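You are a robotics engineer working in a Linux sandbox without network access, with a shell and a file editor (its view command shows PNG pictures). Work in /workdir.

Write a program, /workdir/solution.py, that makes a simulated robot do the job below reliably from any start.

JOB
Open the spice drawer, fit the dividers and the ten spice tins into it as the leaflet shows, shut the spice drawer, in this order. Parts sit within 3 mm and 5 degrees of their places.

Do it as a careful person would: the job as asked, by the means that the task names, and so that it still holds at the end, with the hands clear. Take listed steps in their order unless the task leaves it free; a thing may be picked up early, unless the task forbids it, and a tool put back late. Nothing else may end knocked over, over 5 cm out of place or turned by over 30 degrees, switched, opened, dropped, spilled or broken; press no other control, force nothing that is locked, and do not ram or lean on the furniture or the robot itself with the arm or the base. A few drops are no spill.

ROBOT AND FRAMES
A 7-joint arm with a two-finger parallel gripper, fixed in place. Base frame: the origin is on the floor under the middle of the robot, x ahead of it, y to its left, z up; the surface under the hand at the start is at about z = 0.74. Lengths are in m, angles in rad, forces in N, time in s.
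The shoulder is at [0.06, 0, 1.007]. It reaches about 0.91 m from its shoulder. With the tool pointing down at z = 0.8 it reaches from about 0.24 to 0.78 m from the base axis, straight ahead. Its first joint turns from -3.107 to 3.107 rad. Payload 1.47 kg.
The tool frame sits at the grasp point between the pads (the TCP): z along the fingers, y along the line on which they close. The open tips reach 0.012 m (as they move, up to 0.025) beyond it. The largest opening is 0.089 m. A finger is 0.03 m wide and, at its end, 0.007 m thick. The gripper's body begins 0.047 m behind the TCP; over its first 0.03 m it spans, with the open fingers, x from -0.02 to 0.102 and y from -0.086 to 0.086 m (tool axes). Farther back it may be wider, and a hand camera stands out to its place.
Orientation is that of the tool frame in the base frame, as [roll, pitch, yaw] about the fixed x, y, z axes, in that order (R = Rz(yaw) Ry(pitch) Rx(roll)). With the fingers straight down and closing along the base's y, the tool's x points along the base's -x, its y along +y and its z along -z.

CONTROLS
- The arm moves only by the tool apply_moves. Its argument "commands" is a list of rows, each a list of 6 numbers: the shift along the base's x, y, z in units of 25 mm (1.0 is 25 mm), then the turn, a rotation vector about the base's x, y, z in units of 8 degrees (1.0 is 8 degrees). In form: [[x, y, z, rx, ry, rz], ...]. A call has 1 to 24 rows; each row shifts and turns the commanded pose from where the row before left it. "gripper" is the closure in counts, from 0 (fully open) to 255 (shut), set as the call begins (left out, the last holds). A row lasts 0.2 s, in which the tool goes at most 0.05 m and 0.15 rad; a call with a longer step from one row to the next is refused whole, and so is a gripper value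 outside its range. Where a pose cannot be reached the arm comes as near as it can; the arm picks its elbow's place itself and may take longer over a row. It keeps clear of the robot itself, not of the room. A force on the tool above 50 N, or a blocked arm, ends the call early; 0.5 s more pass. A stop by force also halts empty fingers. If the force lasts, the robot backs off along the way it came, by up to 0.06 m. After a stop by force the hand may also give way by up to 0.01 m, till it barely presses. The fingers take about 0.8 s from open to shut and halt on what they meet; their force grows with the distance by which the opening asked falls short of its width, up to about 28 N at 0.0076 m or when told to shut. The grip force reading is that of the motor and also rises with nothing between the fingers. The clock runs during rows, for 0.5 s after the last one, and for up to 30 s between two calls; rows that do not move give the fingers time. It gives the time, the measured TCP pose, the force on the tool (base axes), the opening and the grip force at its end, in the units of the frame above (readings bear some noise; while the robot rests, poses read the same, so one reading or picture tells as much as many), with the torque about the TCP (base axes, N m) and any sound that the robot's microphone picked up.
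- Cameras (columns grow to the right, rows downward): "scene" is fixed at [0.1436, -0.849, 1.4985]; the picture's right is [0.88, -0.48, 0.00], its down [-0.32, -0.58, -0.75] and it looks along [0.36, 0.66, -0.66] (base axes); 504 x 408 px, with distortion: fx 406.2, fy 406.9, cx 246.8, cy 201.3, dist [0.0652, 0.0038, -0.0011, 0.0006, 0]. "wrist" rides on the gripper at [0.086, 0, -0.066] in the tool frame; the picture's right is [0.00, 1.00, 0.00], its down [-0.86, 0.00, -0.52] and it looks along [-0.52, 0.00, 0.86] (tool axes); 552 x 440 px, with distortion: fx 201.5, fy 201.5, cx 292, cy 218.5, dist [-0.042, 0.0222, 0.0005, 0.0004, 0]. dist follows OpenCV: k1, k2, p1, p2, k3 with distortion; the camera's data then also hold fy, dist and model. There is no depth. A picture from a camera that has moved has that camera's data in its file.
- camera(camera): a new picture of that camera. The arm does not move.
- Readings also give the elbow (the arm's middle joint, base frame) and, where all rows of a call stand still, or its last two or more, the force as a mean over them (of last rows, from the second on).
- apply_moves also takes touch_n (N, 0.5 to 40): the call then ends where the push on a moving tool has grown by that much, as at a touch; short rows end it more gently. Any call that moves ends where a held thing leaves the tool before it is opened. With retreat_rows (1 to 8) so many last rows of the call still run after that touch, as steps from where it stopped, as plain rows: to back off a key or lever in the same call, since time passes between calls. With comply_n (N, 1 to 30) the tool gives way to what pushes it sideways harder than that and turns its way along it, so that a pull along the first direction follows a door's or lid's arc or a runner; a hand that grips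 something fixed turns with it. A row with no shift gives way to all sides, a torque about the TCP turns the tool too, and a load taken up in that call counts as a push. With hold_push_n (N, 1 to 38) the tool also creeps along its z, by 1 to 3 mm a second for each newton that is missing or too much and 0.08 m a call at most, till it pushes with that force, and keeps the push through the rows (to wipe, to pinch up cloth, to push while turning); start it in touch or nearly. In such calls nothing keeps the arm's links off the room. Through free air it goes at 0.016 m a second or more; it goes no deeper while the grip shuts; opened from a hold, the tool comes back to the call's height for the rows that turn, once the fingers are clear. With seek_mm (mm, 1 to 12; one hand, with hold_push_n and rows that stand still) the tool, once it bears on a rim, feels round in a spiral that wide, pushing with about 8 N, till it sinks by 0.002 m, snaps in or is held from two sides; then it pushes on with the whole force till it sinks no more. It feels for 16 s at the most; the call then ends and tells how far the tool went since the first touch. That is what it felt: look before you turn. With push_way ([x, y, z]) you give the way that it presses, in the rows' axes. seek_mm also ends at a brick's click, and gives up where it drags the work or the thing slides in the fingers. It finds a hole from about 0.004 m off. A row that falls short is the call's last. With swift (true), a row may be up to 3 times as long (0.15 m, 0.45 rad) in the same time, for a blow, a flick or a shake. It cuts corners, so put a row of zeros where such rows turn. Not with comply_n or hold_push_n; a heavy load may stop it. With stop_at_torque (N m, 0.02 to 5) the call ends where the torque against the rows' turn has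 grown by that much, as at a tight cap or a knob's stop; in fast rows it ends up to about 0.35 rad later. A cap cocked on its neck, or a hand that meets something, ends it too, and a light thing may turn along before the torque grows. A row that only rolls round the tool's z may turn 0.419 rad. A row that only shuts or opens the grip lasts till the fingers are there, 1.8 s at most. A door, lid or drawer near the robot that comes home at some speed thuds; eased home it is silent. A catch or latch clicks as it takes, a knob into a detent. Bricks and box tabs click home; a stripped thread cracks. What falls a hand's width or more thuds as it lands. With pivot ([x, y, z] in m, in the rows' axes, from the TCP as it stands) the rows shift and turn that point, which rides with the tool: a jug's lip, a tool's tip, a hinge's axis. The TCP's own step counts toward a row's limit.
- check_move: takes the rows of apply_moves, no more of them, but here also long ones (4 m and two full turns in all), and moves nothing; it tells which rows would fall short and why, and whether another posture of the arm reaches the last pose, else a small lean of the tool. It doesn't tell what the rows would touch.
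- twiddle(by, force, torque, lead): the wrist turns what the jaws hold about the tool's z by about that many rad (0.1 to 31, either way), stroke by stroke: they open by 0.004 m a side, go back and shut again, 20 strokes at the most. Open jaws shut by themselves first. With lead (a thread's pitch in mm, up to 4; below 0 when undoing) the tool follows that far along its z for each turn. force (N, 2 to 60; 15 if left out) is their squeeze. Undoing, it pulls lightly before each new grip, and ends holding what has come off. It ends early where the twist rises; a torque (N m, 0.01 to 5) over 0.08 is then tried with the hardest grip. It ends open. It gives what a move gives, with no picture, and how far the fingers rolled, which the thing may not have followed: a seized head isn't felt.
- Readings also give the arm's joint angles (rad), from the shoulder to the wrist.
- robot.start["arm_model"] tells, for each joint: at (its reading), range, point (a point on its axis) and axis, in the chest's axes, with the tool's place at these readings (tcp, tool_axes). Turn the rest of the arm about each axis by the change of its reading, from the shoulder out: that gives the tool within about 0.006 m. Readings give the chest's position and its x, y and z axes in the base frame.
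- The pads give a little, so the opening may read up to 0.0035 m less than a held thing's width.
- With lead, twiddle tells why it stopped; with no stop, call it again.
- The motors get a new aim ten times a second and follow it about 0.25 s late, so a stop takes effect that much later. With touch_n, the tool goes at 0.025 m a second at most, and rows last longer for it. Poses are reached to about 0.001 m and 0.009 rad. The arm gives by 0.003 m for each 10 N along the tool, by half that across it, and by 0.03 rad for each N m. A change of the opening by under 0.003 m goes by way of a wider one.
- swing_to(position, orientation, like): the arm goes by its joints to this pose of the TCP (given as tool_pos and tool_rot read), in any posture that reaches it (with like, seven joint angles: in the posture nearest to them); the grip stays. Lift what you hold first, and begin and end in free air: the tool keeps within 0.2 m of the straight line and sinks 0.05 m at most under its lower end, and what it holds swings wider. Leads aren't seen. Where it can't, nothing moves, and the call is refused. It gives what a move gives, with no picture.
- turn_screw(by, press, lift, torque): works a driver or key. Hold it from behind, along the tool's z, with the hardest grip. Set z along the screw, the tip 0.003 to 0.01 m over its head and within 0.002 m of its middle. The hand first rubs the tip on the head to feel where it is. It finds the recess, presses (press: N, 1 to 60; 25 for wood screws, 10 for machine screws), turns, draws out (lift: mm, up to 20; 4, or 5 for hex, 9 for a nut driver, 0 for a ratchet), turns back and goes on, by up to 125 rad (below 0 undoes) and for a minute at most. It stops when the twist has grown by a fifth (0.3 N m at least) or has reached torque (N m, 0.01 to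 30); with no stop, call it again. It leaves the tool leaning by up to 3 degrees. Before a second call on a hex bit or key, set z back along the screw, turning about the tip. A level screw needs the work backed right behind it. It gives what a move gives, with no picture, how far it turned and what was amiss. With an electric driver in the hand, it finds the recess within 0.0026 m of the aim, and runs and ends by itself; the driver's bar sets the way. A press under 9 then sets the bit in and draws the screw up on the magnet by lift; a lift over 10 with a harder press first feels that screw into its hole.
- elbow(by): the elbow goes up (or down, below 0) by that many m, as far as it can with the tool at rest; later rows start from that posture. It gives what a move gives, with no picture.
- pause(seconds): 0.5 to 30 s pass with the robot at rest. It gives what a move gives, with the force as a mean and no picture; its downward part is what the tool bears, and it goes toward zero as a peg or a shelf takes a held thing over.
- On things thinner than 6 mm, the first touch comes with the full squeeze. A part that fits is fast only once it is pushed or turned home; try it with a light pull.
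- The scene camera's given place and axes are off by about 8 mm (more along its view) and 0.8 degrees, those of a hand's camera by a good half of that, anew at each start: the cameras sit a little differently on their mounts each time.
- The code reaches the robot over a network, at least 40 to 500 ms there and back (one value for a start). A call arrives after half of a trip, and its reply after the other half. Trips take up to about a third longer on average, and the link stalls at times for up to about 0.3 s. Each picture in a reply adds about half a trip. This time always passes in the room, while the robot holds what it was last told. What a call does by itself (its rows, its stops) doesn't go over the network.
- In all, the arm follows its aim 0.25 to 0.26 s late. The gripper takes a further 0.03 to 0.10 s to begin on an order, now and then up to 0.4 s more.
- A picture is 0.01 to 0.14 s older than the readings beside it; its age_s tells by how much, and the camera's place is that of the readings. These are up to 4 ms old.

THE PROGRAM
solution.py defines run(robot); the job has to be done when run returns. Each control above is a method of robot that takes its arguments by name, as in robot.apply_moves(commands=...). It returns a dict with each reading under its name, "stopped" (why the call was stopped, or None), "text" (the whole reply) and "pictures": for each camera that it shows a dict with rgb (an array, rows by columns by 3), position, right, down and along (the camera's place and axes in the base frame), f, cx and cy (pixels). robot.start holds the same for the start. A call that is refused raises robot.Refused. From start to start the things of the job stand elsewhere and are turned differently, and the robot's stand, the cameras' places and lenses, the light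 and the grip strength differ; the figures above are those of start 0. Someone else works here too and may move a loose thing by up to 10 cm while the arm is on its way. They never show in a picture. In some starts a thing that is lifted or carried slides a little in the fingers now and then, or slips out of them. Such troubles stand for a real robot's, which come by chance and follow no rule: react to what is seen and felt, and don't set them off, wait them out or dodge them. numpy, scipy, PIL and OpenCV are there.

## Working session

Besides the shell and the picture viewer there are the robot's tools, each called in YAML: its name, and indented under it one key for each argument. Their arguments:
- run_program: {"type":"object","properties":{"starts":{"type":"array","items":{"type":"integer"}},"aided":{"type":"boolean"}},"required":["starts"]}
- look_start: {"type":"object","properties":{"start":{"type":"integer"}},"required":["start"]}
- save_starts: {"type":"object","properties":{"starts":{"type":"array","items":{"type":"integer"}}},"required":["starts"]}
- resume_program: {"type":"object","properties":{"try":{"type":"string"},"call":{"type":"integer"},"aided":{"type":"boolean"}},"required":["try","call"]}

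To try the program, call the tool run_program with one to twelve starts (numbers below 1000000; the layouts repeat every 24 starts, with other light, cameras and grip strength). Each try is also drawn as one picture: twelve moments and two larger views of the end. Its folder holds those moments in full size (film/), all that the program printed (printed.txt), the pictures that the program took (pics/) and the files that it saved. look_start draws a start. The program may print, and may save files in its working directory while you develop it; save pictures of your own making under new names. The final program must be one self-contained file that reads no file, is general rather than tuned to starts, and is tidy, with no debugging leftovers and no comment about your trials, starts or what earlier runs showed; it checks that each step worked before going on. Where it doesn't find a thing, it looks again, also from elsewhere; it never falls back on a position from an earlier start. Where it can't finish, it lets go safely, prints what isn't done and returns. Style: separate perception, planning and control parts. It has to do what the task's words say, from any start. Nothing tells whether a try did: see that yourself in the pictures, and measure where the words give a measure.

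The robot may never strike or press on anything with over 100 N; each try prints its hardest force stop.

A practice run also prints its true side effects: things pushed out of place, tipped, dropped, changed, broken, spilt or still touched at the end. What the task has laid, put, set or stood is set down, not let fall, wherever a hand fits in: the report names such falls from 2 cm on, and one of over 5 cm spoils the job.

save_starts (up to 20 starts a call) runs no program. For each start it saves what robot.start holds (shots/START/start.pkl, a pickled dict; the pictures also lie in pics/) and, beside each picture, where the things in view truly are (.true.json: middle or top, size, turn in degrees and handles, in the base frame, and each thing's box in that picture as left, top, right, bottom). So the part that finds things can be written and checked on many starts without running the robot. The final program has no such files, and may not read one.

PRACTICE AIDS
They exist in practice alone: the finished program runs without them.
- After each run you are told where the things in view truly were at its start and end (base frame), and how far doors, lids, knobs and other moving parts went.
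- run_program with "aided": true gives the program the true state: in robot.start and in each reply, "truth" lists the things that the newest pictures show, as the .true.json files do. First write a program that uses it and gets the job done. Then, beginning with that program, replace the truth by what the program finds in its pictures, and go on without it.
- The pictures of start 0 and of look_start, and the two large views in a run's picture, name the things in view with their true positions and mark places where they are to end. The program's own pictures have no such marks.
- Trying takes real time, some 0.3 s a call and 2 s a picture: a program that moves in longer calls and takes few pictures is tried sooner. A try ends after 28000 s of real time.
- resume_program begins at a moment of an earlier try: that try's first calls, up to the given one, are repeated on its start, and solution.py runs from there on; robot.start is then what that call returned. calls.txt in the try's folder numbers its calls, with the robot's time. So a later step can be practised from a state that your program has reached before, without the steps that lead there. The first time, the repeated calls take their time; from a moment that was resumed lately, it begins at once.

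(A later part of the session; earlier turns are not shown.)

```bash
cd /workdir && cat src/a_base.py src/d_control.py src/z_dev.py; cat exp/drop.py; cat build.sh
```

```text
"""Open the spice drawer, fit its dividers and ten tins as the leaflet shows, and shut it.

The file has five parts: measures of the parts, geometry, perception, planning and control, and
then the job that ties them together. Lengths are in m, angles in rad and forces in N.
"""
from copy import copy
from dataclasses import dataclass, field, replace
from functools import lru_cache, partial, reduce
from itertools import chain, product

import cv2
import numpy as np
from scipy import ndimage
from scipy.optimize import linear_sum_assignment
from scipy.spatial.transform import Rotation

# ======================================================================================
# Measures of the parts
# ======================================================================================
# The cabinet's frame has its origin under the middle of the shut drawer's handle, x into the
# cabinet, y to the left and z as in the base frame.

TABLE_Z = 0.74
TABLE_X, TABLE_Y = (-0.265, 0.43), (-0.635, 0.63)
CABINET_X, CABINET_HALF, CABINET_TOP, BOARD = (0.040, 0.252), 0.2053, 0.854, 0.014
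HANDLE_Z, HANDLE_HALF, HANDLE_RADIUS = 0.798, 0.129, 0.007
PANEL_X, PANEL_HALF, PANEL_Z = (0.0424, 0.0579), 0.1897, (0.747, 0.838)
TRAY_X, TRAY_HALF, TRAY_FLOOR, TRAY_TOP = (0.063, 0.186), 0.1575, 0.762, 0.8085
BACK_WALL, SIDE_WALL = 0.008, 0.0095
TRAY_MIDDLE = sum(TRAY_X) / 2
TRAVEL = 0.175
GUIDE_PITCH = 0.0642
LEAFLET_FOOT, LEAFLET_Y, LEAFLET_LEAN, LEAFLET_HEIGHT = 0.165, (0.22, 0.65), 0.546, 0.31
PLAN_PITCH = 0.0234

LONG, SHORT, THICK, HIGH, NOTCH = 0.313, 0.121, 0.006, 0.040, 0.009
RACK_HALF, RACK_FLOOR, RACK_TOP, RACK_PITCH, RIB_PAIR = (0.055, 0.103), 0.748, 0.760, 0.042, 0.018
TIN_RADIUS, BODY_RADIUS, TIN_HEIGHT, LID_HEIGHT = 0.023, 0.0221, 0.060, 0.014

# Lid colours, as red, green and blue relative to the table's.
TIN_COLOURS = {
    "paprika": (0.85, 0.27, 0.27), "basil": (0.39, 0.65, 0.43), "salt": (1.11, 1.17, 1.25),
    "sumac": (0.51, 0.36, 0.80), "curry": (1.08, 0.96, 0.28), "poppy seed": (0.29, 0.47, 0.91),
    "turmeric": (1.08, 0.59, 0.30), "pepper": (0.28, 0.29, 0.33), "mint": (0.34, 0.73, 0.82),
    "cinnamon": (0.55, 0.40, 0.32),
}
GREY_TINS = ("salt", "pepper")

SHOULDER = np.array([0.06, 0.0, 1.007])
UPPER_ARM, FOREARM, WRIST_OFFSET, WRIST_TO_TCP = 0.2977, 0.3512, 0.076, 0.2467
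FULL_OPENING = 0.089
BODY_RIM = (0.042, 0.0, -0.047)     # where the gripper's body cuts off the wrist camera's sight

# ======================================================================================
# Geometry
# ======================================================================================

X, Y, Z = np.eye(3)


def wrap(angle):
    return (angle + np.pi) % (2 * np.pi) - np.pi


def turn(vector):
    """The rotation matrix of a rotation vector."""
    return cv2.Rodrigues(np.asarray(vector, float))[0]


def turn_vector(matrix):
    return Rotation.from_matrix(matrix).as_rotvec()


def unit(v):
    return v / (np.linalg.norm(v, axis=-1, keepdims=True) + 1e-12)


def turn_onto(start, goal):
    """The rotation vector of the shortest turn from one direction to another."""
    axis = np.cross(start, goal)
    return unit(axis) * np.arctan2(np.linalg.norm(axis), start @ goal)


def heading(angle):
    return np.array([np.cos(angle), np.sin(angle), 0.0])


def bearing(point):
    """The direction in which the shoulder sees a point."""
    return np.arctan2(point[1] - SHOULDER[1], point[0] - SHOULDER[0])


@dataclass(frozen=True, eq=False)
class Pose:
    """A place p and axes R (as columns)."""
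    p: np.ndarray
    R: np.ndarray

    @staticmethod
    def upright(x, y, z=0.0, yaw=0.0):
        return Pose(np.array([x, y, z], float), turn(yaw * Z))

    @property
    def yaw(self):
        return np.arctan2(self.R[1, 0], self.R[0, 0])

    def __matmul__(self, other):
        return Pose(self.p + self.R @ other.p, self.R @ other.R)

    def inverse(self):
        return Pose(-self.R.T @ self.p, self.R.T)

    def world(self, local):
        return np.asarray(local, float) @ self.R.T + self.p

    def local(self, world):
        return (np.asarray(world, float) - self.p) @ self.R

    def shifted(self, by):
        return Pose(self.p + by, self.R)

    def at_height(self, z):
        return self.shifted((z - self.p[2]) * Z)

    def nudged(self, step):
        """Shifted by step[:3] and turned by step[3:], both in its own axes."""
        return self @ Pose(np.asarray(step[:3], float), turn(step[3:]))


def backed_off(tool, by):
    return tool.shifted(-by * tool.R[:, 2])


def hand_pose(point, yaw, lean=0.0, way=None):
    """The tool at a point, its camera facing along yaw, its fingers leant towards way."""
    way = bearing(point) if way is None else way
    down = turn(yaw * Z) @ np.diag([-1.0, 1.0, -1.0])
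    return Pose(np.asarray(point, float), turn(lean * heading(way - np.pi / 2)) @ down)


class Box:
    def __init__(self, pose, half):
        self.pose, self.half = pose, np.asarray(half, float)

    @staticmethod
    def between(frame, low, high):
        low, high = np.minimum(low, high), np.maximum(low, high)
        return Box(Pose(frame.world((low + high) / 2), frame.R), (high - low) / 2)

    def excess(self, points):
        return np.abs(self.pose.local(points)) - self.half

    def distance(self, points):
        """Signed distance of points from the surface."""
        over = self.excess(points)
        return np.linalg.norm(np.maximum(over, 0), axis=-1) + np.minimum(over.max(-1), 0)

    def crossing(self, start, ways, half):
        """The part of each ray start + t * way that runs inside, as first and last t."""
        a, b = (-half - start) / (ways + 1e-12), (half - start) / (ways + 1e-12)
        return reduce(np.maximum, np.minimum(a, b).T), reduce(np.minimum, np.maximum(a, b).T)

    def depth(self, eye, rays):
        """How far each ray runs till it meets the surface."""
        first, last = self.crossing(self.pose.local(eye), rays @ self.pose.R, self.half)
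        return np.where((first < last) & (first > 0), first, np.inf)

    def hides(self, eye, points, skin=0.0005):
        start = self.pose.local(eye)
        first, last = self.crossing(start, self.pose.local(points) - start, self.half - skin)
        return (first < last) & (first < 1) & (last > 0)

    def shifted(self, by):
        return type(self)(self.pose.shifted(by), self.half)

    def corners(self):
        return self.pose.world(self.half * np.array(list(product((-1, 1), repeat=3))))

    def surface(self, step=0.01):
        ticks = [np.linspace(-h, h, int(2 * h / step) + 2) for h in self.half]
        grid = np.array(list(product(*ticks)))
        return self.pose.world(grid[(np.abs(grid) >= self.half - 1e-9).any(1)])


class Cylinder(Box):
    """Round about its pose's z; half is (radius, radius, half height)."""

    def excess(self, points):
        q = self.pose.local(points)
        return np.stack([np.hypot(q[..., 0], q[..., 1]), np.abs(q[..., 2])], -1) - self.half[1:]

    def crossing(self, start, ways, half):
        first, last = super().crossing(start, ways, half)
        a, b = (ways[:, :2] ** 2).sum(1) + 1e-12, ways[:, :2] @ start[:2]
        root = np.sqrt(np.maximum(b * b - a * (start[:2] @ start[:2] - half[0] ** 2), 0))
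        return np.maximum(first, (-b - root) / a), np.minimum(last, (-b + root) / a)

    def surface(self, step=0.01):
        return self.pose.world([self.half * (np.cos(a), np.sin(a), z)
                                for a in np.arange(16) * np.pi / 8 for z in np.linspace(-1, 1, int(2 * self.half[2] / step) + 2)])


def clearance(points, solids):
    """How far each point is from the nearest of the solids."""
    return reduce(np.minimum, (solid.distance(points) for solid in solids), np.inf)


def tin_solid(pose):
    return Cylinder(pose, (TIN_RADIUS, TIN_RADIUS, TIN_HEIGHT / 2))


def divider_solid(pose, length):
    return Box(pose, (length / 2, THICK / 2, HIGH / 2))


def tip_reach(opening):
    """How far the fingertips stand out beyond the TCP; they swing on a parallelogram."""
    return np.sqrt(0.055 ** 2 - (opening / 2 - 0.009) ** 2) - 0.030


def finger_solids(tool, opening):
    """Boxes that enclose the pads, the fingers' backs, their joints and their links."""
    gap, tip = opening / 2, tip_reach(opening)
    spans = [((-0.015, gap, tip - 0.014), (0.015, gap + 0.007, tip)),
             ((-0.015, gap, tip - 0.056), (0.015, gap + 0.014, tip - 0.014)),
             ((-0.018, gap + 0.005, tip - 0.056), (0.018, gap + 0.023, tip - 0.038)),
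             ((-0.018, gap * 0.6 + 0.005, -0.060), (0.018, gap + 0.033, tip - 0.050)),
             ((-0.018, gap * 0.6 + 0.005, -0.075), (0.018, gap * 0.6 + 0.060, tip - 0.060))]
    return [Box.between(tool, np.multiply(low, (1, s, 1)), np.multiply(high, (1, s, 1))) for low, high in spans for s in (-1, 1)]


def hand_solids(tool, opening):
    """The fingers, the gripper's body and its camera."""
    spans = [((-0.022, -0.062, -0.080), (0.022, 0.062, -0.047)),
             ((-0.040, -0.060, -0.150), (0.040, 0.060, -0.077)),
             ((0.020, -0.030, -0.095), (0.103, 0.030, -0.047))]
    return finger_solids(tool, opening) + [Box.between(tool, np.array(low), np.array(high)) for low, high in spans]


def drawer_frame(cabinet, slide):
    return cabinet.shifted(-slide * cabinet.R[:, 0])


def furniture_solids(cabinet, slide):
    """The cabinet, and the drawer's handle, front panel, floor and walls."""
    drawer, outer = drawer_frame(cabinet, slide), TRAY_HALF + SIDE_WALL
    back, r = TRAY_X[1] + BACK_WALL, HANDLE_RADIUS
    spans = [((-r, -HANDLE_HALF - r, HANDLE_Z - r), (r, HANDLE_HALF + r, HANDLE_Z + r)),
             ((PANEL_X[0], -PANEL_HALF, PANEL_Z[0]), (PANEL_X[1], PANEL_HALF, PANEL_Z[1])),
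             ((PANEL_X[1], -outer, PANEL_Z[0]), (back, outer, TRAY_FLOOR)),
             ((PANEL_X[1], -outer, TRAY_FLOOR), (TRAY_X[0], outer, TRAY_TOP)),
             ((TRAY_X[1], -outer, TRAY_FLOOR), (back, outer, TRAY_TOP))]
    for s in (-1, 1):
        spans += [((PANEL_X[1], s * TRAY_HALF, TRAY_FLOOR), (back, s * outer, TRAY_TOP)),
                  ((0, s * HANDLE_HALF - r, HANDLE_Z - r), (PANEL_X[0], s * HANDLE_HALF + r, HANDLE_Z + r))]
    case = Box.between(cabinet, np.array([CABINET_X[0], -CABINET_HALF, TABLE_Z]),
                       np.array([CABINET_X[1], CABINET_HALF, CABINET_TOP]))
    return [case] + [Box.between(drawer, np.array(low), np.array(high)) for low, high in spans]


def table_solid(cabinet):
    return Box.between(cabinet, np.array([TABLE_X[0], TABLE_Y[0], TABLE_Z - 0.03]), np.array([TABLE_X[1], TABLE_Y[1], TABLE_Z]))


def leaflet_frame(cabinet):
    """x runs to the reader's right and y down the sheet, from the middle of its foot."""
    down = -np.array([np.sin(LEAFLET_LEAN), 0, np.cos(LEAFLET_LEAN)])
    return cabinet @ Pose(np.array([LEAFLET_FOOT, np.mean(LEAFLET_Y), TABLE_Z]),
                          np.column_stack([-Y, down, np.cross(-Y, down)]))


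def divider_places(drawer):
    """Where the long divider and the four short ones belong, with their lengths."""
    z = TRAY_FLOOR + HIGH / 2
    places = [(drawer @ Pose.upright(TRAY_MIDDLE, 0, z, np.pi / 2), LONG)]
    return places + [(drawer @ Pose.upright(TRAY_MIDDLE, (1.5 - k) * GUIDE_PITCH, z, np.pi), SHORT) for k in range(4)]


def cell_place(drawer, cell):
    """The middle of a tin in its cell; cells count from the left, the back row first."""
    row, column = divmod(cell, 5)
    from_middle = (TRAY_X[1] - TRAY_MIDDLE + THICK / 2) / 2
    return drawer @ Pose.upright(TRAY_MIDDLE + from_middle * (1 - 2 * row), (2 - column) * GUIDE_PITCH,
                                 TRAY_FLOOR + TIN_HEIGHT / 2, np.pi)


def rack_slot(rack, index):
    """The middle of a divider in one of the rack's five slots; the rack's x runs along them."""
    return rack @ Pose.upright(0, (index - 2) * RACK_PITCH, RACK_FLOOR + HIGH / 2)


def rack_solid(rack):
    return Box.between(rack, np.array([-RACK_HALF[0], -RACK_HALF[1], TABLE_Z]), np.array([*RACK_HALF, RACK_TOP]))


# ======================================================================================
# Control
# ======================================================================================

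class Slipped(Exception):
    """The part has left the fingers."""


class Unfinished(Exception):
    """The job cannot go on."""


class Arm:
    """The arm, its gripper and its cameras. A stride is the way that the tool goes in one row."""
    BRISK, LADEN, SLOW, CREEP = 0.047, 0.036, 0.01, 0.002
    REST = [0.0] * 6

    def __init__(self, robot):
        self.robot, self.state = robot, robot.start
        self.camera = Camera()
        self.on_tool = self.pose.inverse() @ View(robot.start["pictures"]["wrist"], self.camera).given
        self.aim = self.pose    # the commanded pose, from which rows are counted
        self.gripped = None     # the width of what the fingers hold

    @property
    def pose(self):
        return Pose(np.array(self.state["tool_pos"], float), Rotation.from_euler("xyz", self.state["tool_rot"]).as_matrix())

    @property
    def opening(self):
        return self.state["width"]

    @property
    def force(self):
        return np.array(self.state.get("mean force", self.state["wrist_force"]), float)

    @property
    def torque(self):
        return np.array(self.state["wrist_torque"], float)

    @property
    def contorted(self):
        """Whether the wrist has flipped over, or the upper arm has twisted or swung far out."""
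        joints, aside = self.state["joint angles"], unit(np.cross(Z, wrist_joints(self.pose)[1] - SHOULDER))
        return joints[5] < -0.2 or abs(joints[2]) > 1.5 or abs(aside @ (self.state["elbow"] - SHOULDER)) > 0.13

    def look(self):
        return View(self.robot.camera(camera="wrist")["pictures"]["wrist"], self.camera, self.on_tool, self.opening)

    def look_at_scene(self):
        return View(self.robot.camera(camera="scene")["pictures"]["scene"], Camera())

    def send(self, rows, **options):
        """Run rows; tells whether they were stopped early."""
        for first in range(0, len(rows), 24):
            self.state = self.robot.apply_moves(commands=rows[first:first + 24], **options)
            if self.state["stopped"] is not None:
                return True
        return False

    def track_aim(self, aim):
        """The tool wavers round its commanded pose; the larger a miss, the more it counts as a change of that pose."""
        shift, tilt = self.pose.p - aim.p, turn_vector(self.pose.R @ aim.R.T)
        if np.linalg.norm(self.force) > 2.5 and np.linalg.norm(shift) < 0.005:
            self.aim = aim
        else:
            self.aim = Pose(aim.p + shift * min(1, np.linalg.norm(shift) / 0.005),
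                            turn(tilt * min(1, np.linalg.norm(tilt) / 0.035)) @ aim.R)

    def move(self, goals, stride=None, touch=None, opening=None, dwell=0):
        """Go through these poses in turn, then rest for some rows; tells whether the move was stopped early."""
        stride = stride or (self.LADEN if self.gripped else self.BRISK)
        rows, here, way = [], self.aim, unit(goals[-1].p - self.aim.p)
        for goal in goals:
            if np.linalg.norm(goal.p - here.p) < 0.004 and goal is not goals[-1] and np.allclose(goal.R, here.R, atol=0.02):
                continue
            rows += [self.REST] if rows else []
            for pose in way_between(here, goal, stride):
                rows.append([*((pose.p - here.p) / 0.025).tolist(), *(turn_vector(pose.R @ here.R.T) / np.radians(8)).tolist()])
                here = pose
        options = {} if touch is None else {"touch_n": touch}
        if opening is not None:
            options["gripper"] = self.counts(opening)
        stopped = self.send(rows + [self.REST] * dwell, **options)
        if self.gripped and stopped and touch is None:
            self.send([self.REST] * 2)
        self.track_aim(here.shifted(way * (way @ (self.pose.p - here.p))) if stopped else here)
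        if self.gripped and self.opening < self.gripped - 0.003:
            self.open(self.gripped + 0.01)
            raise Slipped
        return stopped

    def settle(self, goal, tolerance, marks=((0, 0, 0),), tries=4):
        """Correct the pose till these points in the tool's frame are over their places; gives the miss left."""
        for attempt in range(tries + 1):
            miss = np.linalg.norm((self.pose.world(marks) - goal.world(marks)) * (1, 1, 0.4), axis=1).max()
            if miss < tolerance or attempt == tries:
                return miss
            self.move([goal])

    def swing(self, point):
        """Go by the joints to a high point, with the hand upright and the elbow up."""
        tool = hand_pose(point, bearing(point) + np.pi)
        self.state = self.robot.swing_to(position=tool.p.tolist(), orientation=Rotation.from_matrix(tool.R).as_euler("xyz").tolist(),
                                         like=[float(bearing(point)), -0.2, 0.0, 1.9, 0.0, 1.4, 0.0])
        self.track_aim(tool)

    @staticmethod
    def counts(opening):
        return int(np.clip(round(255 * (1 - opening / FULL_OPENING)), 0, 255))

    def open(self, opening):
        self.gripped = None
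        self.send([self.REST], gripper=self.counts(opening))

    def squeeze(self, width):
        """Shut the fingers; tells whether they hold something of about this width."""
        self.send([self.REST], gripper=255)
        holds = width - 0.0035 < self.opening < width + 0.003
        self.gripped = self.opening if holds else None
        return holds


# ---------------- development wrapper (not part of the final program) ----------------
import pickle, time, traceback, os
np.set_printoptions(suppress=True, precision=1, linewidth=220)
REC = []
def log(*a):
    with open('dev.txt', 'a') as f: print(*a, file=f)
class Recorder:
    def __init__(s, robot):
        s.r, s.start, s.Refused, s.n = robot, robot.start, robot.Refused, 0
        s.truth = robot.start.get('truth', [])
        s.f = open('rec.pkl', 'wb'); s.dump('start', {}, robot.start)
    def dump(s, name, k, r):
        r = dict(r)
        if r.get('pictures'):
            r['pictures'] = {c: {**p, 'rgb': cv2.imencode('.png', np.asarray(p['rgb'], np.uint8))[1]} for c, p in r['pictures'].items()}
        pickle.dump((name, k, r), s.f); s.f.flush()
    def __getattr__(s, name):
        def call(**k):
            r = getattr(s.r, name)(**k); s.n += 1; s.dump(name, k, r)
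            s.truth = r.get('truth', s.truth)
            return r
        return call
def instrument(rec):
    def short(x):
        if isinstance(x, Stray): return 'S' + short(x.pose)
        if isinstance(x, Pose): return f"P{x.p*1e3}y{np.degrees(x.yaw):.1f}"
        if isinstance(x, (View, np.ndarray, partial)) or callable(x): return '.'
        if isinstance(x, (list, tuple)): return '[' + ','.join(short(y) for y in x[:4]) + ']'
        if isinstance(x, float): return f'{x:.4f}'
        return str(x)
    depth = [0]
    def trace(cls, name):
        f = getattr(cls, name)
        def g(self, *a, **k):
            log(f"{'  '*depth[0]}> {name} {' '.join(short(x) for x in a)} #{rec.n}"); depth[0] += 1
            try: r = f(self, *a, **k)
            finally: depth[0] -= 1
            if r is not None and not isinstance(r, View): log(f"{'  '*depth[0]}< {name} {short(r)}")
            return r
        setattr(cls, name, g)
    for name, f in list(vars(Job).items()):
        if callable(f) and name not in ('__init__', 'loose_tins', 'rise', 'tin_views', 'look_with', 'look_from', 'check_slide', 'travel', 'keep_drawer_open'): trace(Job, name)
    move = Arm.move
    def logged_move(self, goals, *a, **k):
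        try: return move(self, goals, *a, **k)
        finally:
            g, s = goals[-1], self.state
            held = ''
            if self.gripped and rec.truth:
                t = min(rec.truth, key=lambda t: np.linalg.norm(self.pose.p - t['centre']))
                held = f" {t['name']} in tool {self.pose.local(t['centre'])*1e3} tilt {t.get('tilt')}"
            log(f"{'  '*depth[0]}#{rec.n} t{s['time']:.0f} to {g.p*1e3} err {(self.pose.p-g.p)*1e3} {np.degrees(turn_vector(self.pose.R@g.R.T))} F{s.get('mean force', s['wrist_force'])} T{s['wrist_torque']} w{s['width']*1e3:.1f}"
                f" q3 {s['joint angles'][2]:.2f} q7 {s['joint angles'][6]:.2f}{held} {'STOP '+s['stopped'][11:50] if s['stopped'] else ''}")
    Arm.move = logged_move
    def watch(name, show):
        f = globals()[name]
        def g(*a, **k):
            t = time.process_time(); r = f(*a, **k); log(f"{'  '*depth[0]}= {name} {show(r, a)} ({time.process_time()-t:.1f}s)"); return r
        globals()[name] = g
    def off(p, word):
        L = [t for t in rec.truth if word in t['name']]
        if not L: return f'{p.p*1e3}'
        return f"err{(p.p-min(L, key=lambda t: np.linalg.norm(p.p-t['centre']))['centre'])*1e3}"
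    watch('search_cabinet', lambda r, a: f'{short(r[0])} {r[1]:.2f}')
    watch('calibrate', lambda r, a: f"{short(r[0])} slide {r[1]*1e3:.1f} sup {r[2].support:.2f} cam {a[0][0].camera.error*1e3} true {[(t['handles'], t['now']) for t in rec.truth if 'handles' in t]}")
    watch('read_plan', lambda r, a: r)
    watch('locate_rack', lambda r, a: f'{short(r[0])} {r[1]:.2f}')
    watch('locate_tins', lambda r, a: ' '.join(f'{n} {off(p, n)}' for n, p in r.items()))
    watch('measure_slide', lambda r, a: f"{r[0]*1e3:.2f} sup {r[1].support:.2f} n {r[1].count} true {[t['now'] for t in rec.truth if 'now' in t]}")
    watch('fit_held', lambda r, a: f"moved {a[1].local(r[0].p)*1e3} {np.degrees(turn_vector(a[1].R.T@r[0].R))} sup {r[1].support:.2f} {off(r[0], '')}")
    watch('fit_standing_divider', lambda r, a: f"moved {a[1].local(r[0].p)*1e3} {np.degrees(wrap(r[0].yaw-a[1].yaw)):.1f} sup {r[1].support:.2f} {off(r[0], 'divider')}")
    watch('locate_fallen_divider', lambda r, a: r and f"{short(r)} z-row {r.R[2]*100} {off(r, 'divider')} true {[(t['yaw'], t['tilt'], t['foot_top_z']) for t in sorted(rec.truth, key=lambda t: np.linalg.norm(r.p-t['centre']))[:1]]}")
    watch('plan_stray_grasp', lambda r, a: r and f"{short(r[0])} in part {a[1].pose.local(r[0].p)*1e3} lean {np.degrees(hand_angles(r[0])[1])} {r[1:]}")
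    watch('plan_rack_place', lambda r, a: short(r))
    watch('tins_to_move', lambda r, a: r)
final_run = run
def plain(x):
    if isinstance(x, list): return [plain(v) for v in x]
    if isinstance(x, Stray): return ('Stray', plain(x.pose), x.length)
    if isinstance(x, Pose): return ('Pose', x.p.tolist(), x.R.tolist())
    if isinstance(x, np.ndarray): return ('array', x.tolist())
    if isinstance(x, dict): return {k: plain(v) for k, v in x.items()}
    if isinstance(x, np.floating): return float(x)
    return x
def unplain(x):
    if isinstance(x, list): return [unplain(v) for v in x]
    if isinstance(x, tuple) and x and x[0] == 'Stray': return Stray(unplain(x[1]), x[2])
    if isinstance(x, tuple) and x and x[0] == 'Pose': return Pose(np.array(x[1]), np.array(x[2]))
    if isinstance(x, tuple) and x and x[0] == 'array': return np.array(x[1])
    if isinstance(x, dict): return {k: unplain(v) for k, v in x.items()}
    return x
def dump_state(job, n):
    st = dict(world=plain(vars(job.world)), plan=job.plan, rack_home=plain(job.rack_home), error=plain(job.arm.camera.error), on_tool=plain(job.arm.on_tool), aim=plain(job.arm.aim), n=n)
    with open(f'state_{n}.txt', 'w') as f: f.write(repr(st))
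def log_parts(job, rec, tag):
    w = job.world
    for t in rec.truth:
        if 'divider' in t['name'] or 'tin' in t['name']: log(tag, t['name'], w.drawer.local(t['centre'])*1e3, t.get('tilt'), round(t.get('yaw', 0)-np.degrees(w.cabinet.yaw), 1))
def run(robot):
    rec = Recorder(robot); instrument(rec); REC.append(rec)
    shut = Job.shut_drawer
    def shut_drawer(self):
        if rec.truth: self.look_from(-0.09, 0, 0.97, np.pi); log_parts(self, rec, 'FINAL')
        shut(self)
    Job.shut_drawer = shut_drawer
    for name in ('open_drawer', 'fit_divider', 'fit_tin', 'shut_drawer', 'return_rack', 'find_stray', 'find_tins'):
        def saving(self, *a, f=getattr(Job, name)): dump_state(self, rec.n); return f(self, *a)
        setattr(Job, name, saving)
    try:
        if STATE is None: final_run(rec)
        else:
            st = unplain(STATE); rec.n = st['n']
            rec.start = {**rec.start, **robot.apply_moves(commands=[[0.0] * 6])}
            rec.start['pictures'] = {c: robot.camera(camera=c)['pictures'][c] for c in ('wrist', 'scene')}; rec.n += 3
            job = Job(rec); job.world = World(**st['world']); job.plan, job.rack_home = st['plan'], st['rack_home']
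            job.arm.camera.error, job.arm.on_tool = st['error'], st['on_tool']
            if 'aim' in st: job.arm.aim = st['aim']
            experiment(job, rec)
    except Exception: print(traceback.format_exc()[-1500:])
    print('calls', rec.n)
# ---------------- forced drops (development only) ----------------
P_DIVIDER, P_TIN = 0.8, 0.5
RNG = []
def arm_drops():
    send = Arm.send
    def dropping(self, rows, **o):
        k = getattr(self, 'drop_in', None)
        if k is None or not self.gripped or 'gripper' in o or o.get('touch_n'): return send(self, rows, **o)
        if len(rows) <= k:
            self.drop_in -= len(rows); return send(self, rows, **o)
        self.drop_in = None
        tilt = np.r_[0, 0, 0, RNG[0].normal(size=2).clip(-1.5, 1.5) * 0.45, 0]
        send(self, rows[:k] + [tilt.tolist()])
        send(self, [rows[k]], gripper=self.counts(self.gripped + 0.012))
        send(self, [(-tilt).tolist()], gripper=255)
        log('DROP at', self.pose.p * 1e3, 'after', k)
        self.aim = self.pose
        self.open(self.gripped + 0.01)
        raise Slipped
    Arm.send = dropping
    for name, p in (('fit_divider', P_DIVIDER), ('fit_tin', P_TIN)):
        def armed(self, *a, f=getattr(Job, name), p=p):
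            if not RNG: RNG.append(np.random.default_rng(int(abs(self.world.cabinet.p[0]) * 1e7) % 100000))
            self.arm.drop_in = int(RNG[0].integers(2, 12 if RNG[0].random() < 0.5 else 21)) if RNG[0].random() < p else None
            try: return f(self, *a)
            finally: self.arm.drop_in = None
        setattr(Job, name, armed)
arm_drops()
#!/bin/bash
# ./build.sh            dev build;  ./build.sh final   clean build;  ./build.sh STATEFILE EXPFILE   resume build
cd /workdir
cat src/a_base.py src/b_see.py src/c_plan.py src/d_control.py src/e_job.py > lib.py
if [ "$1" = final ]; then cp lib.py solution.py
elif [ -n "$1" ]; then (cat lib.py src/z_dev.py $2; echo -n "STATE = "; cat $1; echo) > solution.py
else (cat lib.py src/z_dev.py; echo "STATE = None") > solution.py; fi
python -c "import lib, solution" && (python -m pyflakes lib.py 2>/dev/null; true)
```

```bash
cd /workdir && sed -n 1,380p src/b_see.py
```

```text
# ======================================================================================
# Perception: pictures
# ======================================================================================

class Camera:
    """A camera's error on its mount: a shift and a turn in its own axes."""

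    def __init__(self):
        self.error = np.zeros(6)


class View:
    """One picture. A wrist picture also knows the tool's pose and where the hand blocks the sight."""

    def __init__(self, picture, camera, on_tool=None, opening=0.0):
        self.rgb = np.asarray(picture["rgb"], np.float32)
        self.camera = camera
        self.given = Pose(np.array(picture["position"], float),
                          Rotation.from_matrix(np.column_stack(
                              [picture[k] for k in ("right", "down", "along")])).as_matrix())
        self.focal = np.array([picture["f"], picture.get("fy", picture["f"])], float)
        self.centre = np.array([picture["cx"], picture["cy"]], float)
        self.dist = np.array(picture.get("dist", np.zeros(5)), float)
        self.tool = None if on_tool is None else self.given @ on_tool.inverse()
        self.usable = np.zeros(self.rgb.shape[:2], np.uint8)
        self.usable[3:-3, 3:-3] = 1
        if self.tool is not None:
            self.mask_hand(opening)

    def mask_hand(self, opening):
        hand = np.zeros_like(self.usable)
        for solid in finger_solids(self.tool, opening):
            outline = cv2.convexHull(self.project(solid.corners()).astype(np.float32))
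            cv2.fillConvexPoly(hand, np.round(outline).astype(np.int32), 1)
        hand[int(self.project(self.tool.world(BODY_RIM))[1]):] = 1
        margin = 7 if self.camera.error.any() else 21
        self.usable[cv2.dilate(hand, np.ones((margin, margin), np.uint8)) > 0] = 0

    def mixed(self, matrix):
        """The same view with its colour channels mixed."""
        other = copy(self)
        other.rgb = self.rgb @ matrix.astype(np.float32)
        return other

    def pose(self, error=None):
        return self.given.nudged(self.camera.error if error is None else error)

    @property
    def eye(self):
        return self.pose().p

    def project(self, points, error=None):
        q = self.pose(error).local(points)
        x, y = np.moveaxis(q[..., :2] / np.maximum(q[..., 2:], 1e-3), -1, 0)
        r2 = np.minimum(x * x + y * y, 5.0)
        k1, k2, p1, p2, k3 = self.dist
        radial = 1 + r2 * (k1 + r2 * (k2 + r2 * k3))
        bent = np.stack([x * radial + 2 * p1 * x * y + p2 * (r2 + 2 * x * x),
                         y * radial + 2 * p2 * x * y + p1 * (r2 + 2 * y * y)], -1)
        return np.clip(bent * self.focal + self.centre, -1e4, 1e4)

    def rays(self):
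        """The direction in which each pixel looks, row by row."""
        pixels = np.indices(self.usable.shape, np.float32)[::-1].reshape(2, -1).T
        flat = cv2.undistortPoints(((pixels - self.centre) / self.focal)[:, None], np.eye(3), self.dist)[:, 0]
        return unit(np.column_stack([flat, np.ones(len(flat))])) @ self.pose().R.T

    def pixel_numbers(self, points):
        columns, rows = np.round(self.project(points)).astype(int).T
        return np.ravel_multi_index((rows, columns), self.usable.shape, mode="clip")

    def sees(self, points, solids=()):
        """Which of these points are in the picture and hidden neither by the hand nor by the solids."""
        points = np.asarray(points, float)
        flat, eye = points.reshape(-1, 3), self.eye
        seen = (self.usable.flat[self.pixel_numbers(flat)] > 0) & (self.pose().local(flat)[:, 2] > 0.01)
        for solid in solids:
            seen[seen] = ~solid.hides(eye, flat[seen])
        return seen.reshape(points.shape[:-1])

    def pick(self, pixels):
        pixels = np.asarray(pixels, np.float32)
        grid = pixels.reshape(-1, pixels.shape[-2], 2)
        values = cv2.remap(self.rgb, grid, None, cv2.INTER_CUBIC, borderMode=cv2.BORDER_REPLICATE)
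        return values.reshape(pixels.shape[:-1] + (3,))

    def colours(self, points):
        return self.pick(self.project(points))


class Plane:
    """A grid on the xy plane of a frame, onto which pictures are rectified."""

    def __init__(self, frame, x_range, y_range, step):
        self.frame, self.step = frame, step
        x, y = np.meshgrid(np.arange(*x_range, step), np.arange(*y_range, step))
        self.points = frame.world(np.stack([x, y, np.zeros_like(x)], -1))

    def edge_field(self, view, solids=(), faint=0.02):
        """Edge directions as doubled angles (complex, of size 0 to 1), and where the view sees the plane."""
        seen = view.sees(self.points, solids)
        image = np.log(cv2.GaussianBlur(np.maximum(view.colours(self.points), 0), (0, 0), 0.8) + 25)
        slope = (cv2.Sobel(image, -1, 1, 0) + 1j * cv2.Sobel(image, -1, 0, 1)) / 8
        directions = (slope ** 2).sum(-1) / ((np.abs(slope) ** 2).sum(-1) + faint ** 2)
        return directions * seen, seen

    def stamp(self, offsets, weights):
        """A correlation kernel with these weights at these xy offsets."""
        half = int(np.abs(offsets).max() / self.step) + 2
        kernel = np.zeros((2 * half + 1,) * 2, np.asarray(weights).dtype)
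        columns, rows = (np.round(offsets[:, :2] / self.step).astype(int) + half).T
        np.add.at(kernel, (rows, columns), weights)
        return kernel / len(offsets)

    def mean_over(self, image, offsets):
        """At each grid point, the mean of the image over a pattern of offsets."""
        return correlate(image, self.stamp(offsets, np.ones(len(offsets))))

    def agreement(self, directions, offsets, normals):
        """At each grid point, how well the edges there follow an outline with these normal angles."""
        kernel = self.stamp(offsets, np.exp(2j * normals))
        return correlate(directions.real, kernel.real) + correlate(directions.imag, kernel.imag)

    def best_pose(self, yaws, score_turned):
        """The frame on the floor, and its score, at which a pattern turned by R scores best."""
        best = (None, -np.inf)
        for yaw in yaws:
            score = score_turned(turn((yaw - self.frame.yaw) * Z))
            if score.max() > best[1]:
                best = (Pose.upright(*self.points.reshape(-1, 3)[score.argmax()][:2], 0, yaw), float(score.max()))
        return best

    def peaks(self, score, apart, least):
        """Local maxima as (score, point), the best first."""
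        tops = (score == ndimage.maximum_filter(score, int(2 * apart / self.step) + 1)) & (score > least)
        return sorted(zip(score[tops], self.points[tops]), key=lambda peak: -peak[0])


def correlate(image, kernel):
    return cv2.filter2D(image.astype(np.float32), -1, kernel.astype(np.float32), borderType=cv2.BORDER_CONSTANT)


def circle(radius, count=48):
    angles = np.arange(count) * 2 * np.pi / count
    return radius * np.column_stack([np.cos(angles), np.sin(angles), 0 * angles]), angles


def disc(radius):
    return np.vstack([circle(radius * share, count)[0] for share, count in ((0.35, 8), (0.7, 16), (1, 24))])


# ======================================================================================
# Perception: fitting models to edges
# ======================================================================================

def lines(segments, step):
    """Points along segments, each with its segment's direction."""
    points, tangents = [], []
    for start, end in np.asarray(segments, float):
        count = max(2, int(np.linalg.norm(end - start) / step + 0.01))
        points.append(start + np.outer((np.arange(count) + 0.5) / count, end - start))
        tangents.append(np.tile(unit(end - start), (count, 1)))
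    return np.vstack(points), np.vstack(tangents)


def find_edges(view, pixels, normals, reach):
    """For each pixel, the offset along its normal of the best edge within reach, and whether there is one."""
    offsets = np.arange(-reach - 1, reach + 1.01, 0.25)
    along = normals[:, None, ::-1] * (-1, 1)
    ladder = pixels[:, None] + offsets[None, :, None] * normals[:, None]
    profile = np.mean([view.pick(ladder + k * along) for k in (-1.2, 0, 1.2)], 0)
    slope = 4 * np.linalg.norm(ndimage.gaussian_filter1d(profile, 2.5, axis=1, order=1, mode="nearest"), axis=2)
    before, here, after = slope[:, 2:-4], slope[:, 3:-3], slope[:, 4:-2]
    merit = np.where((here >= before) & (here > after), np.sqrt(here), 0) * np.exp(-0.5 * (offsets[3:-3] / reach) ** 2)
    best = np.arange(len(pixels)), merit.argmax(1)
    a, b, c = before[best], here[best], after[best]
    found = (merit[best] > 0) & (b > 1.5 + 0.02 * np.abs(profile).mean((1, 2)))
    return offsets[3:-3][best[1]] + 0.25 * np.clip(0.5 * (a - c) / (a - 2 * b + c - 1e-9), -1, 1), found


@dataclass
class Fit:
    values: np.ndarray
    support: float      # share of the model's visible outline that lies on an edge
    count: int          # visible points on the outline


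def fit_edges(views, outline, start, spread, reaches, solids=lambda values, view: (), camera=None):
    """Adjust a model's values, within about their spread, till its outline lies on the views' edges.

    outline(values, view) gives points and tangents; solids(values, view) gives what may hide them.
    With a camera, that camera's error on its mount is adjusted along with the values.
    """
    size = len(start)
    x, prior, spread = np.array(start, float), np.array(start, float), np.array(spread, float)
    if camera is not None:
        x, prior, spread = np.r_[x, camera.error], np.r_[prior, np.zeros(6)], np.r_[spread, [0.004] * 3, [0.008] * 3]
    marks, count = [], 0

    def misses(x):
        error = None if camera is None else x[size:]
        return np.concatenate([((view.project(outline(x[:size], view)[0][index], error) - edge) * normal).sum(1)
                               for view, index, edge, normal in marks])

    for reach in reaches:
        marks, count = [], 0
        for view in views:
            points, tangents = outline(x[:size], view)
            pixels = view.project(points)
            along = view.project(points + 1e-3 * tangents) - pixels
            index = np.flatnonzero(view.sees(points, solids(x[:size], view)) & (np.linalg.norm(along, axis=1) > 0.05))
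            if len(index):
                normals = unit(along[index])[:, ::-1] * (-1, 1)
                offsets, found = find_edges(view, pixels[index], normals, reach)
                marks.append((view, index[found], (pixels[index] + offsets[:, None] * normals)[found], normals[found]))
                count += len(index)
        if sum(len(mark[1]) for mark in marks) < 2 * len(x):
            return Fit(x[:size], 0.0, count)
        miss = misses(x)
        slopes = np.column_stack([(misses(x + 1e-4 * step) - miss) / 1e-4 for step in np.eye(len(x))])
        step = np.zeros(len(x))
        for _ in range(8):
            weighted = slopes.T / (1 + ((miss + slopes @ step) / max(0.25 * reach, 0.4)) ** 2)
            step = -np.linalg.solve(weighted @ slopes + np.diag(spread ** -2), weighted @ miss + (x - prior) / spread ** 2)
        x = x + step
        if camera is not None:
            camera.error = x[size:]
    return Fit(x[:size], float((np.abs(misses(x)) < 0.9).sum() / count), count)


def fit_pose(views, guess, outline, spread, reaches, solids=(), own_solid=None):
    """Fit a rigid thing. outline(eye) is in its own frame; spread covers its shift and turn, 0 meaning held fixed."""
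    free = np.flatnonzero(spread)
    shapes = {view: outline(guess.local(view.eye)) for view in views}

    def pose(values):
        return guess.nudged(np.bincount(free, values, 6))

    def placed(values, view):
        at, (points, tangents) = pose(values), shapes[view]
        return at.world(points), tangents @ at.R.T

    def hiding(values, view):
        return [*solids, own_solid(pose(values))] if own_solid else solids

    fit = fit_edges(views, placed, np.zeros(len(free)), np.asarray(spread)[free], reaches, hiding)
    return pose(fit.values), fit


def fit_held(view, guess, outline, own_solid=None, edge_on=False):
    """Where a part sits in the fingers now: it may have slid along them or swung about the closing axis.

    A part that is seen edge on shows neither, and is fitted only sideways and lengthwise.
    """
    spread = (0.003, 0.001, 0, 0, 0, 0.004) if edge_on else (0.003, 0.001, 0.004, 0.004, 0.03, 0.004)
    fits = [fit_pose([view], guess.shifted(slid * view.tool.R[:, 2]), outline, spread, (6, 4, 3, 2), own_solid=own_solid)
            for slid in ((0,) if edge_on else (0, 0.004, 0.008, 0.012))]
    return max(fits, key=lambda pair: pair[1].support + 0.03 * (pair is fits[0]) - np.linalg.norm(turn_vector(guess.R.T @ pair[0].R)))


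def best_of(fits):
    """Of several (value, fit) pairs the first, unless another is clearly better."""
    return max(fits, key=lambda pair: pair[1].support + 0.05 * (pair is fits[0]))


def rod_outline(start, end, radius, eye):
    """The two lines along which a round rod is seen against its background."""
    start, end = np.array(start, float), np.array(end, float)
    axis = unit(end - start)
    towards = (eye - start) - axis * (axis @ (eye - start))
    cosine = min(radius / (np.linalg.norm(towards) + 1e-9), 1.0)
    sides = [radius * (cosine * unit(towards) + s * np.sqrt(1 - cosine ** 2) * np.cross(axis, unit(towards))) for s in (-1, 1)]
    return [(start + side, end + side) for side in sides]


def rectangle(x_range, half_width, z):
    corners = [(x_range[0], -half_width, z), (x_range[0], half_width, z), (x_range[1], half_width, z), (x_range[1], -half_width, z)]
    return [(corners[k - 1], corners[k]) for k in range(4)]


# ======================================================================================
# Perception: the cabinet and its drawer
# ======================================================================================

def search_cabinet(views, near=None):
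    """Find the cabinet's dark top, anywhere within reach or near a guess. Gives its frame and a score up to 1."""
    middle, half_depth = np.mean(CABINET_X), np.ptp(CABINET_X) / 2
    if near is None:
        plane = Plane(Pose.upright(0, 0, CABINET_TOP), (-1.1, 1.2), (-1.15, 1.15), 0.007)
        yaws = np.radians(np.arange(0, 180, 3))
    else:
        plane = Plane(Pose.upright(*near.world((middle, 0, CABINET_TOP))), (-0.34, 0.34), (-0.34, 0.34), 0.004)
        yaws = near.yaw + np.radians(np.arange(-9, 9.1, 1.5))
    directions, dark, sightings = 0j, 0.0, 1e-6
    for view in views:
        edges, seen = plane.edge_field(view)
        directions, sightings = directions + edges, sightings + seen
        dark += seen & (view.colours(plane.points).mean(-1) < 0.62 * np.percentile(view.rgb.mean(-1), 75))
    directions, dark = ndimage.gaussian_filter(directions / sightings, 1.0) * 1.3, dark / sightings
    distance = np.hypot(plane.points[..., 0], plane.points[..., 1])
    rim, tangents = lines(rectangle((-half_depth, half_depth), CABINET_HALF, 0), plane.step)
    inside = np.array(list(product(np.linspace(-0.85, 0.85, 9) * half_depth, np.linspace(-0.9, 0.9, 17) * CABINET_HALF, [0])))

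    def score_turned(R):
        along = tangents @ R.T
        rimmed = plane.agreement(directions, rim @ R.T, np.arctan2(along[:, 1], along[:, 0]) + np.pi / 2)
        return rimmed * plane.mean_over(dark, inside @ R.T) * ((distance > 0.45) & (distance < 1.0))

    top, score = plane.best_pose(yaws, score_turned)
    away = top.yaw if heading(top.yaw) @ top.p > 0 else top.yaw + np.pi
    return Pose.upright(*(top.p - middle * heading(away)), away), score


def furniture_outline(slide, eye):
    """Clear edges of the cabinet and of the drawer, in the cabinet's frame."""
    fixed = rectangle(CABINET_X, CABINET_HALF, CABINET_TOP)
    fixed.append(rectangle(CABINET_X, PANEL_HALF, CABINET_TOP - BOARD)[1])
    eye = eye + slide * X
    moving = rod_outline((0, 0.012 - HANDLE_HALF, HANDLE_Z), (0, HANDLE_HALF - 0.012, HANDLE_Z), HANDLE_RADIUS, eye)
    for s in (-1, 1):
        moving += rod_outline((0.01, s * HANDLE_HALF, HANDLE_Z), (PANEL_X[0] - 0.006, s * HANDLE_HALF, HANDLE_Z), HANDLE_RADIUS, eye)
    if slide > TRAVEL / 2:
        moving += rectangle(PANEL_X, PANEL_HALF, PANEL_Z[1])
        for x, half in ((TRAY_X[1], TRAY_HALF), (TRAY_X[1] + BACK_WALL, TRAY_HALF + SIDE_WALL)):
            moving += [edge for k, edge in enumerate(rectangle((TRAY_X[0], x), half, TRAY_TOP)) if k != 1]
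    return np.array(fixed), np.array(moving) - slide * X


def furniture_edges(cabinet, slide, view):
    points, tangents = lines(np.vstack(furniture_outline(slide, cabinet.local(view.eye))), 0.005)
    return cabinet.world(points), tangents @ cabinet.R.T


def furniture_hiders(cabinet, slide):
    case, _, *drawer = furniture_solids(cabinet, slide)
    return [case, *drawer[:5], drawer[6]]


def calibrate(shut_views, open_views, cabinet, slide, reaches, solids=()):
    """Fit the cabinet's frame, the drawer's slide and the wrist camera's mount to views from several sides."""
    def state(values, view):
        return Pose.upright(values[0], values[1], 0, values[2]), values[3] if view in open_views else 0.0

    views = [*shut_views, *open_views]
    fit = fit_edges(views, lambda values, view: furniture_edges(*state(values, view), view),
                    [*cabinet.p[:2], cabinet.yaw, slide], [0.02, 0.02, 0.05, 0.01], reaches,
                    lambda values, view: [*furniture_hiders(*state(values, view)), *solids], views[0].camera)
    return state(fit.values, None)[0], fit.values[3], fit


def measure_slide(view, cabinet, slide, solids=(), reaches=(5, 3, 2)):
    """How far the drawer stands out, given a guess within a few millimetres."""
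    def outline(values, view):
        points, tangents = lines(furniture_outline(slide, cabinet.local(view.eye))[1], 0.005)
        across = np.abs(tangents[:, 1]) > 0.9
        return cabinet.world(points[across] + (slide - values[0]) * X), tangents[across] @ cabinet.R.T

    fit = fit_edges([view], outline, [slide], [0.01], reaches,
                    lambda values, view: [*furniture_hiders(cabinet, values[0]), *solids])
    return fit.values[0], fit


def table_colour(views, cabinet, slide):
    plane = Plane(cabinet.at_height(TABLE_Z), (TABLE_X[0] + 0.03, 0.15), (TABLE_Y[0] + 0.03, TABLE_Y[1] - 0.03), 0.01)
    solids = furniture_solids(cabinet, slide)
    return np.median(np.vstack([view.colours(plane.points)[view.sees(plane.points, solids)] for view in views]), 0)


# ======================================================================================
# Perception: tins
# ======================================================================================

def colour_miss(colour, name):
    """How unlike a tin's lid a relative colour is; shade and a white sheen count for little."""
    colour, lid = np.asarray(colour, float), np.array(TIN_COLOURS[name])
    basis = np.column_stack([0.16 * lid, 0.07 * np.array(TIN_COLOURS["salt"])])
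    covariance = basis @ basis.T + 0.03 ** 2 * np.eye(3)
    miss = colour - lid
    return np.sqrt(np.einsum("...i,ij,...j", miss, np.linalg.inv(covariance), miss))
```

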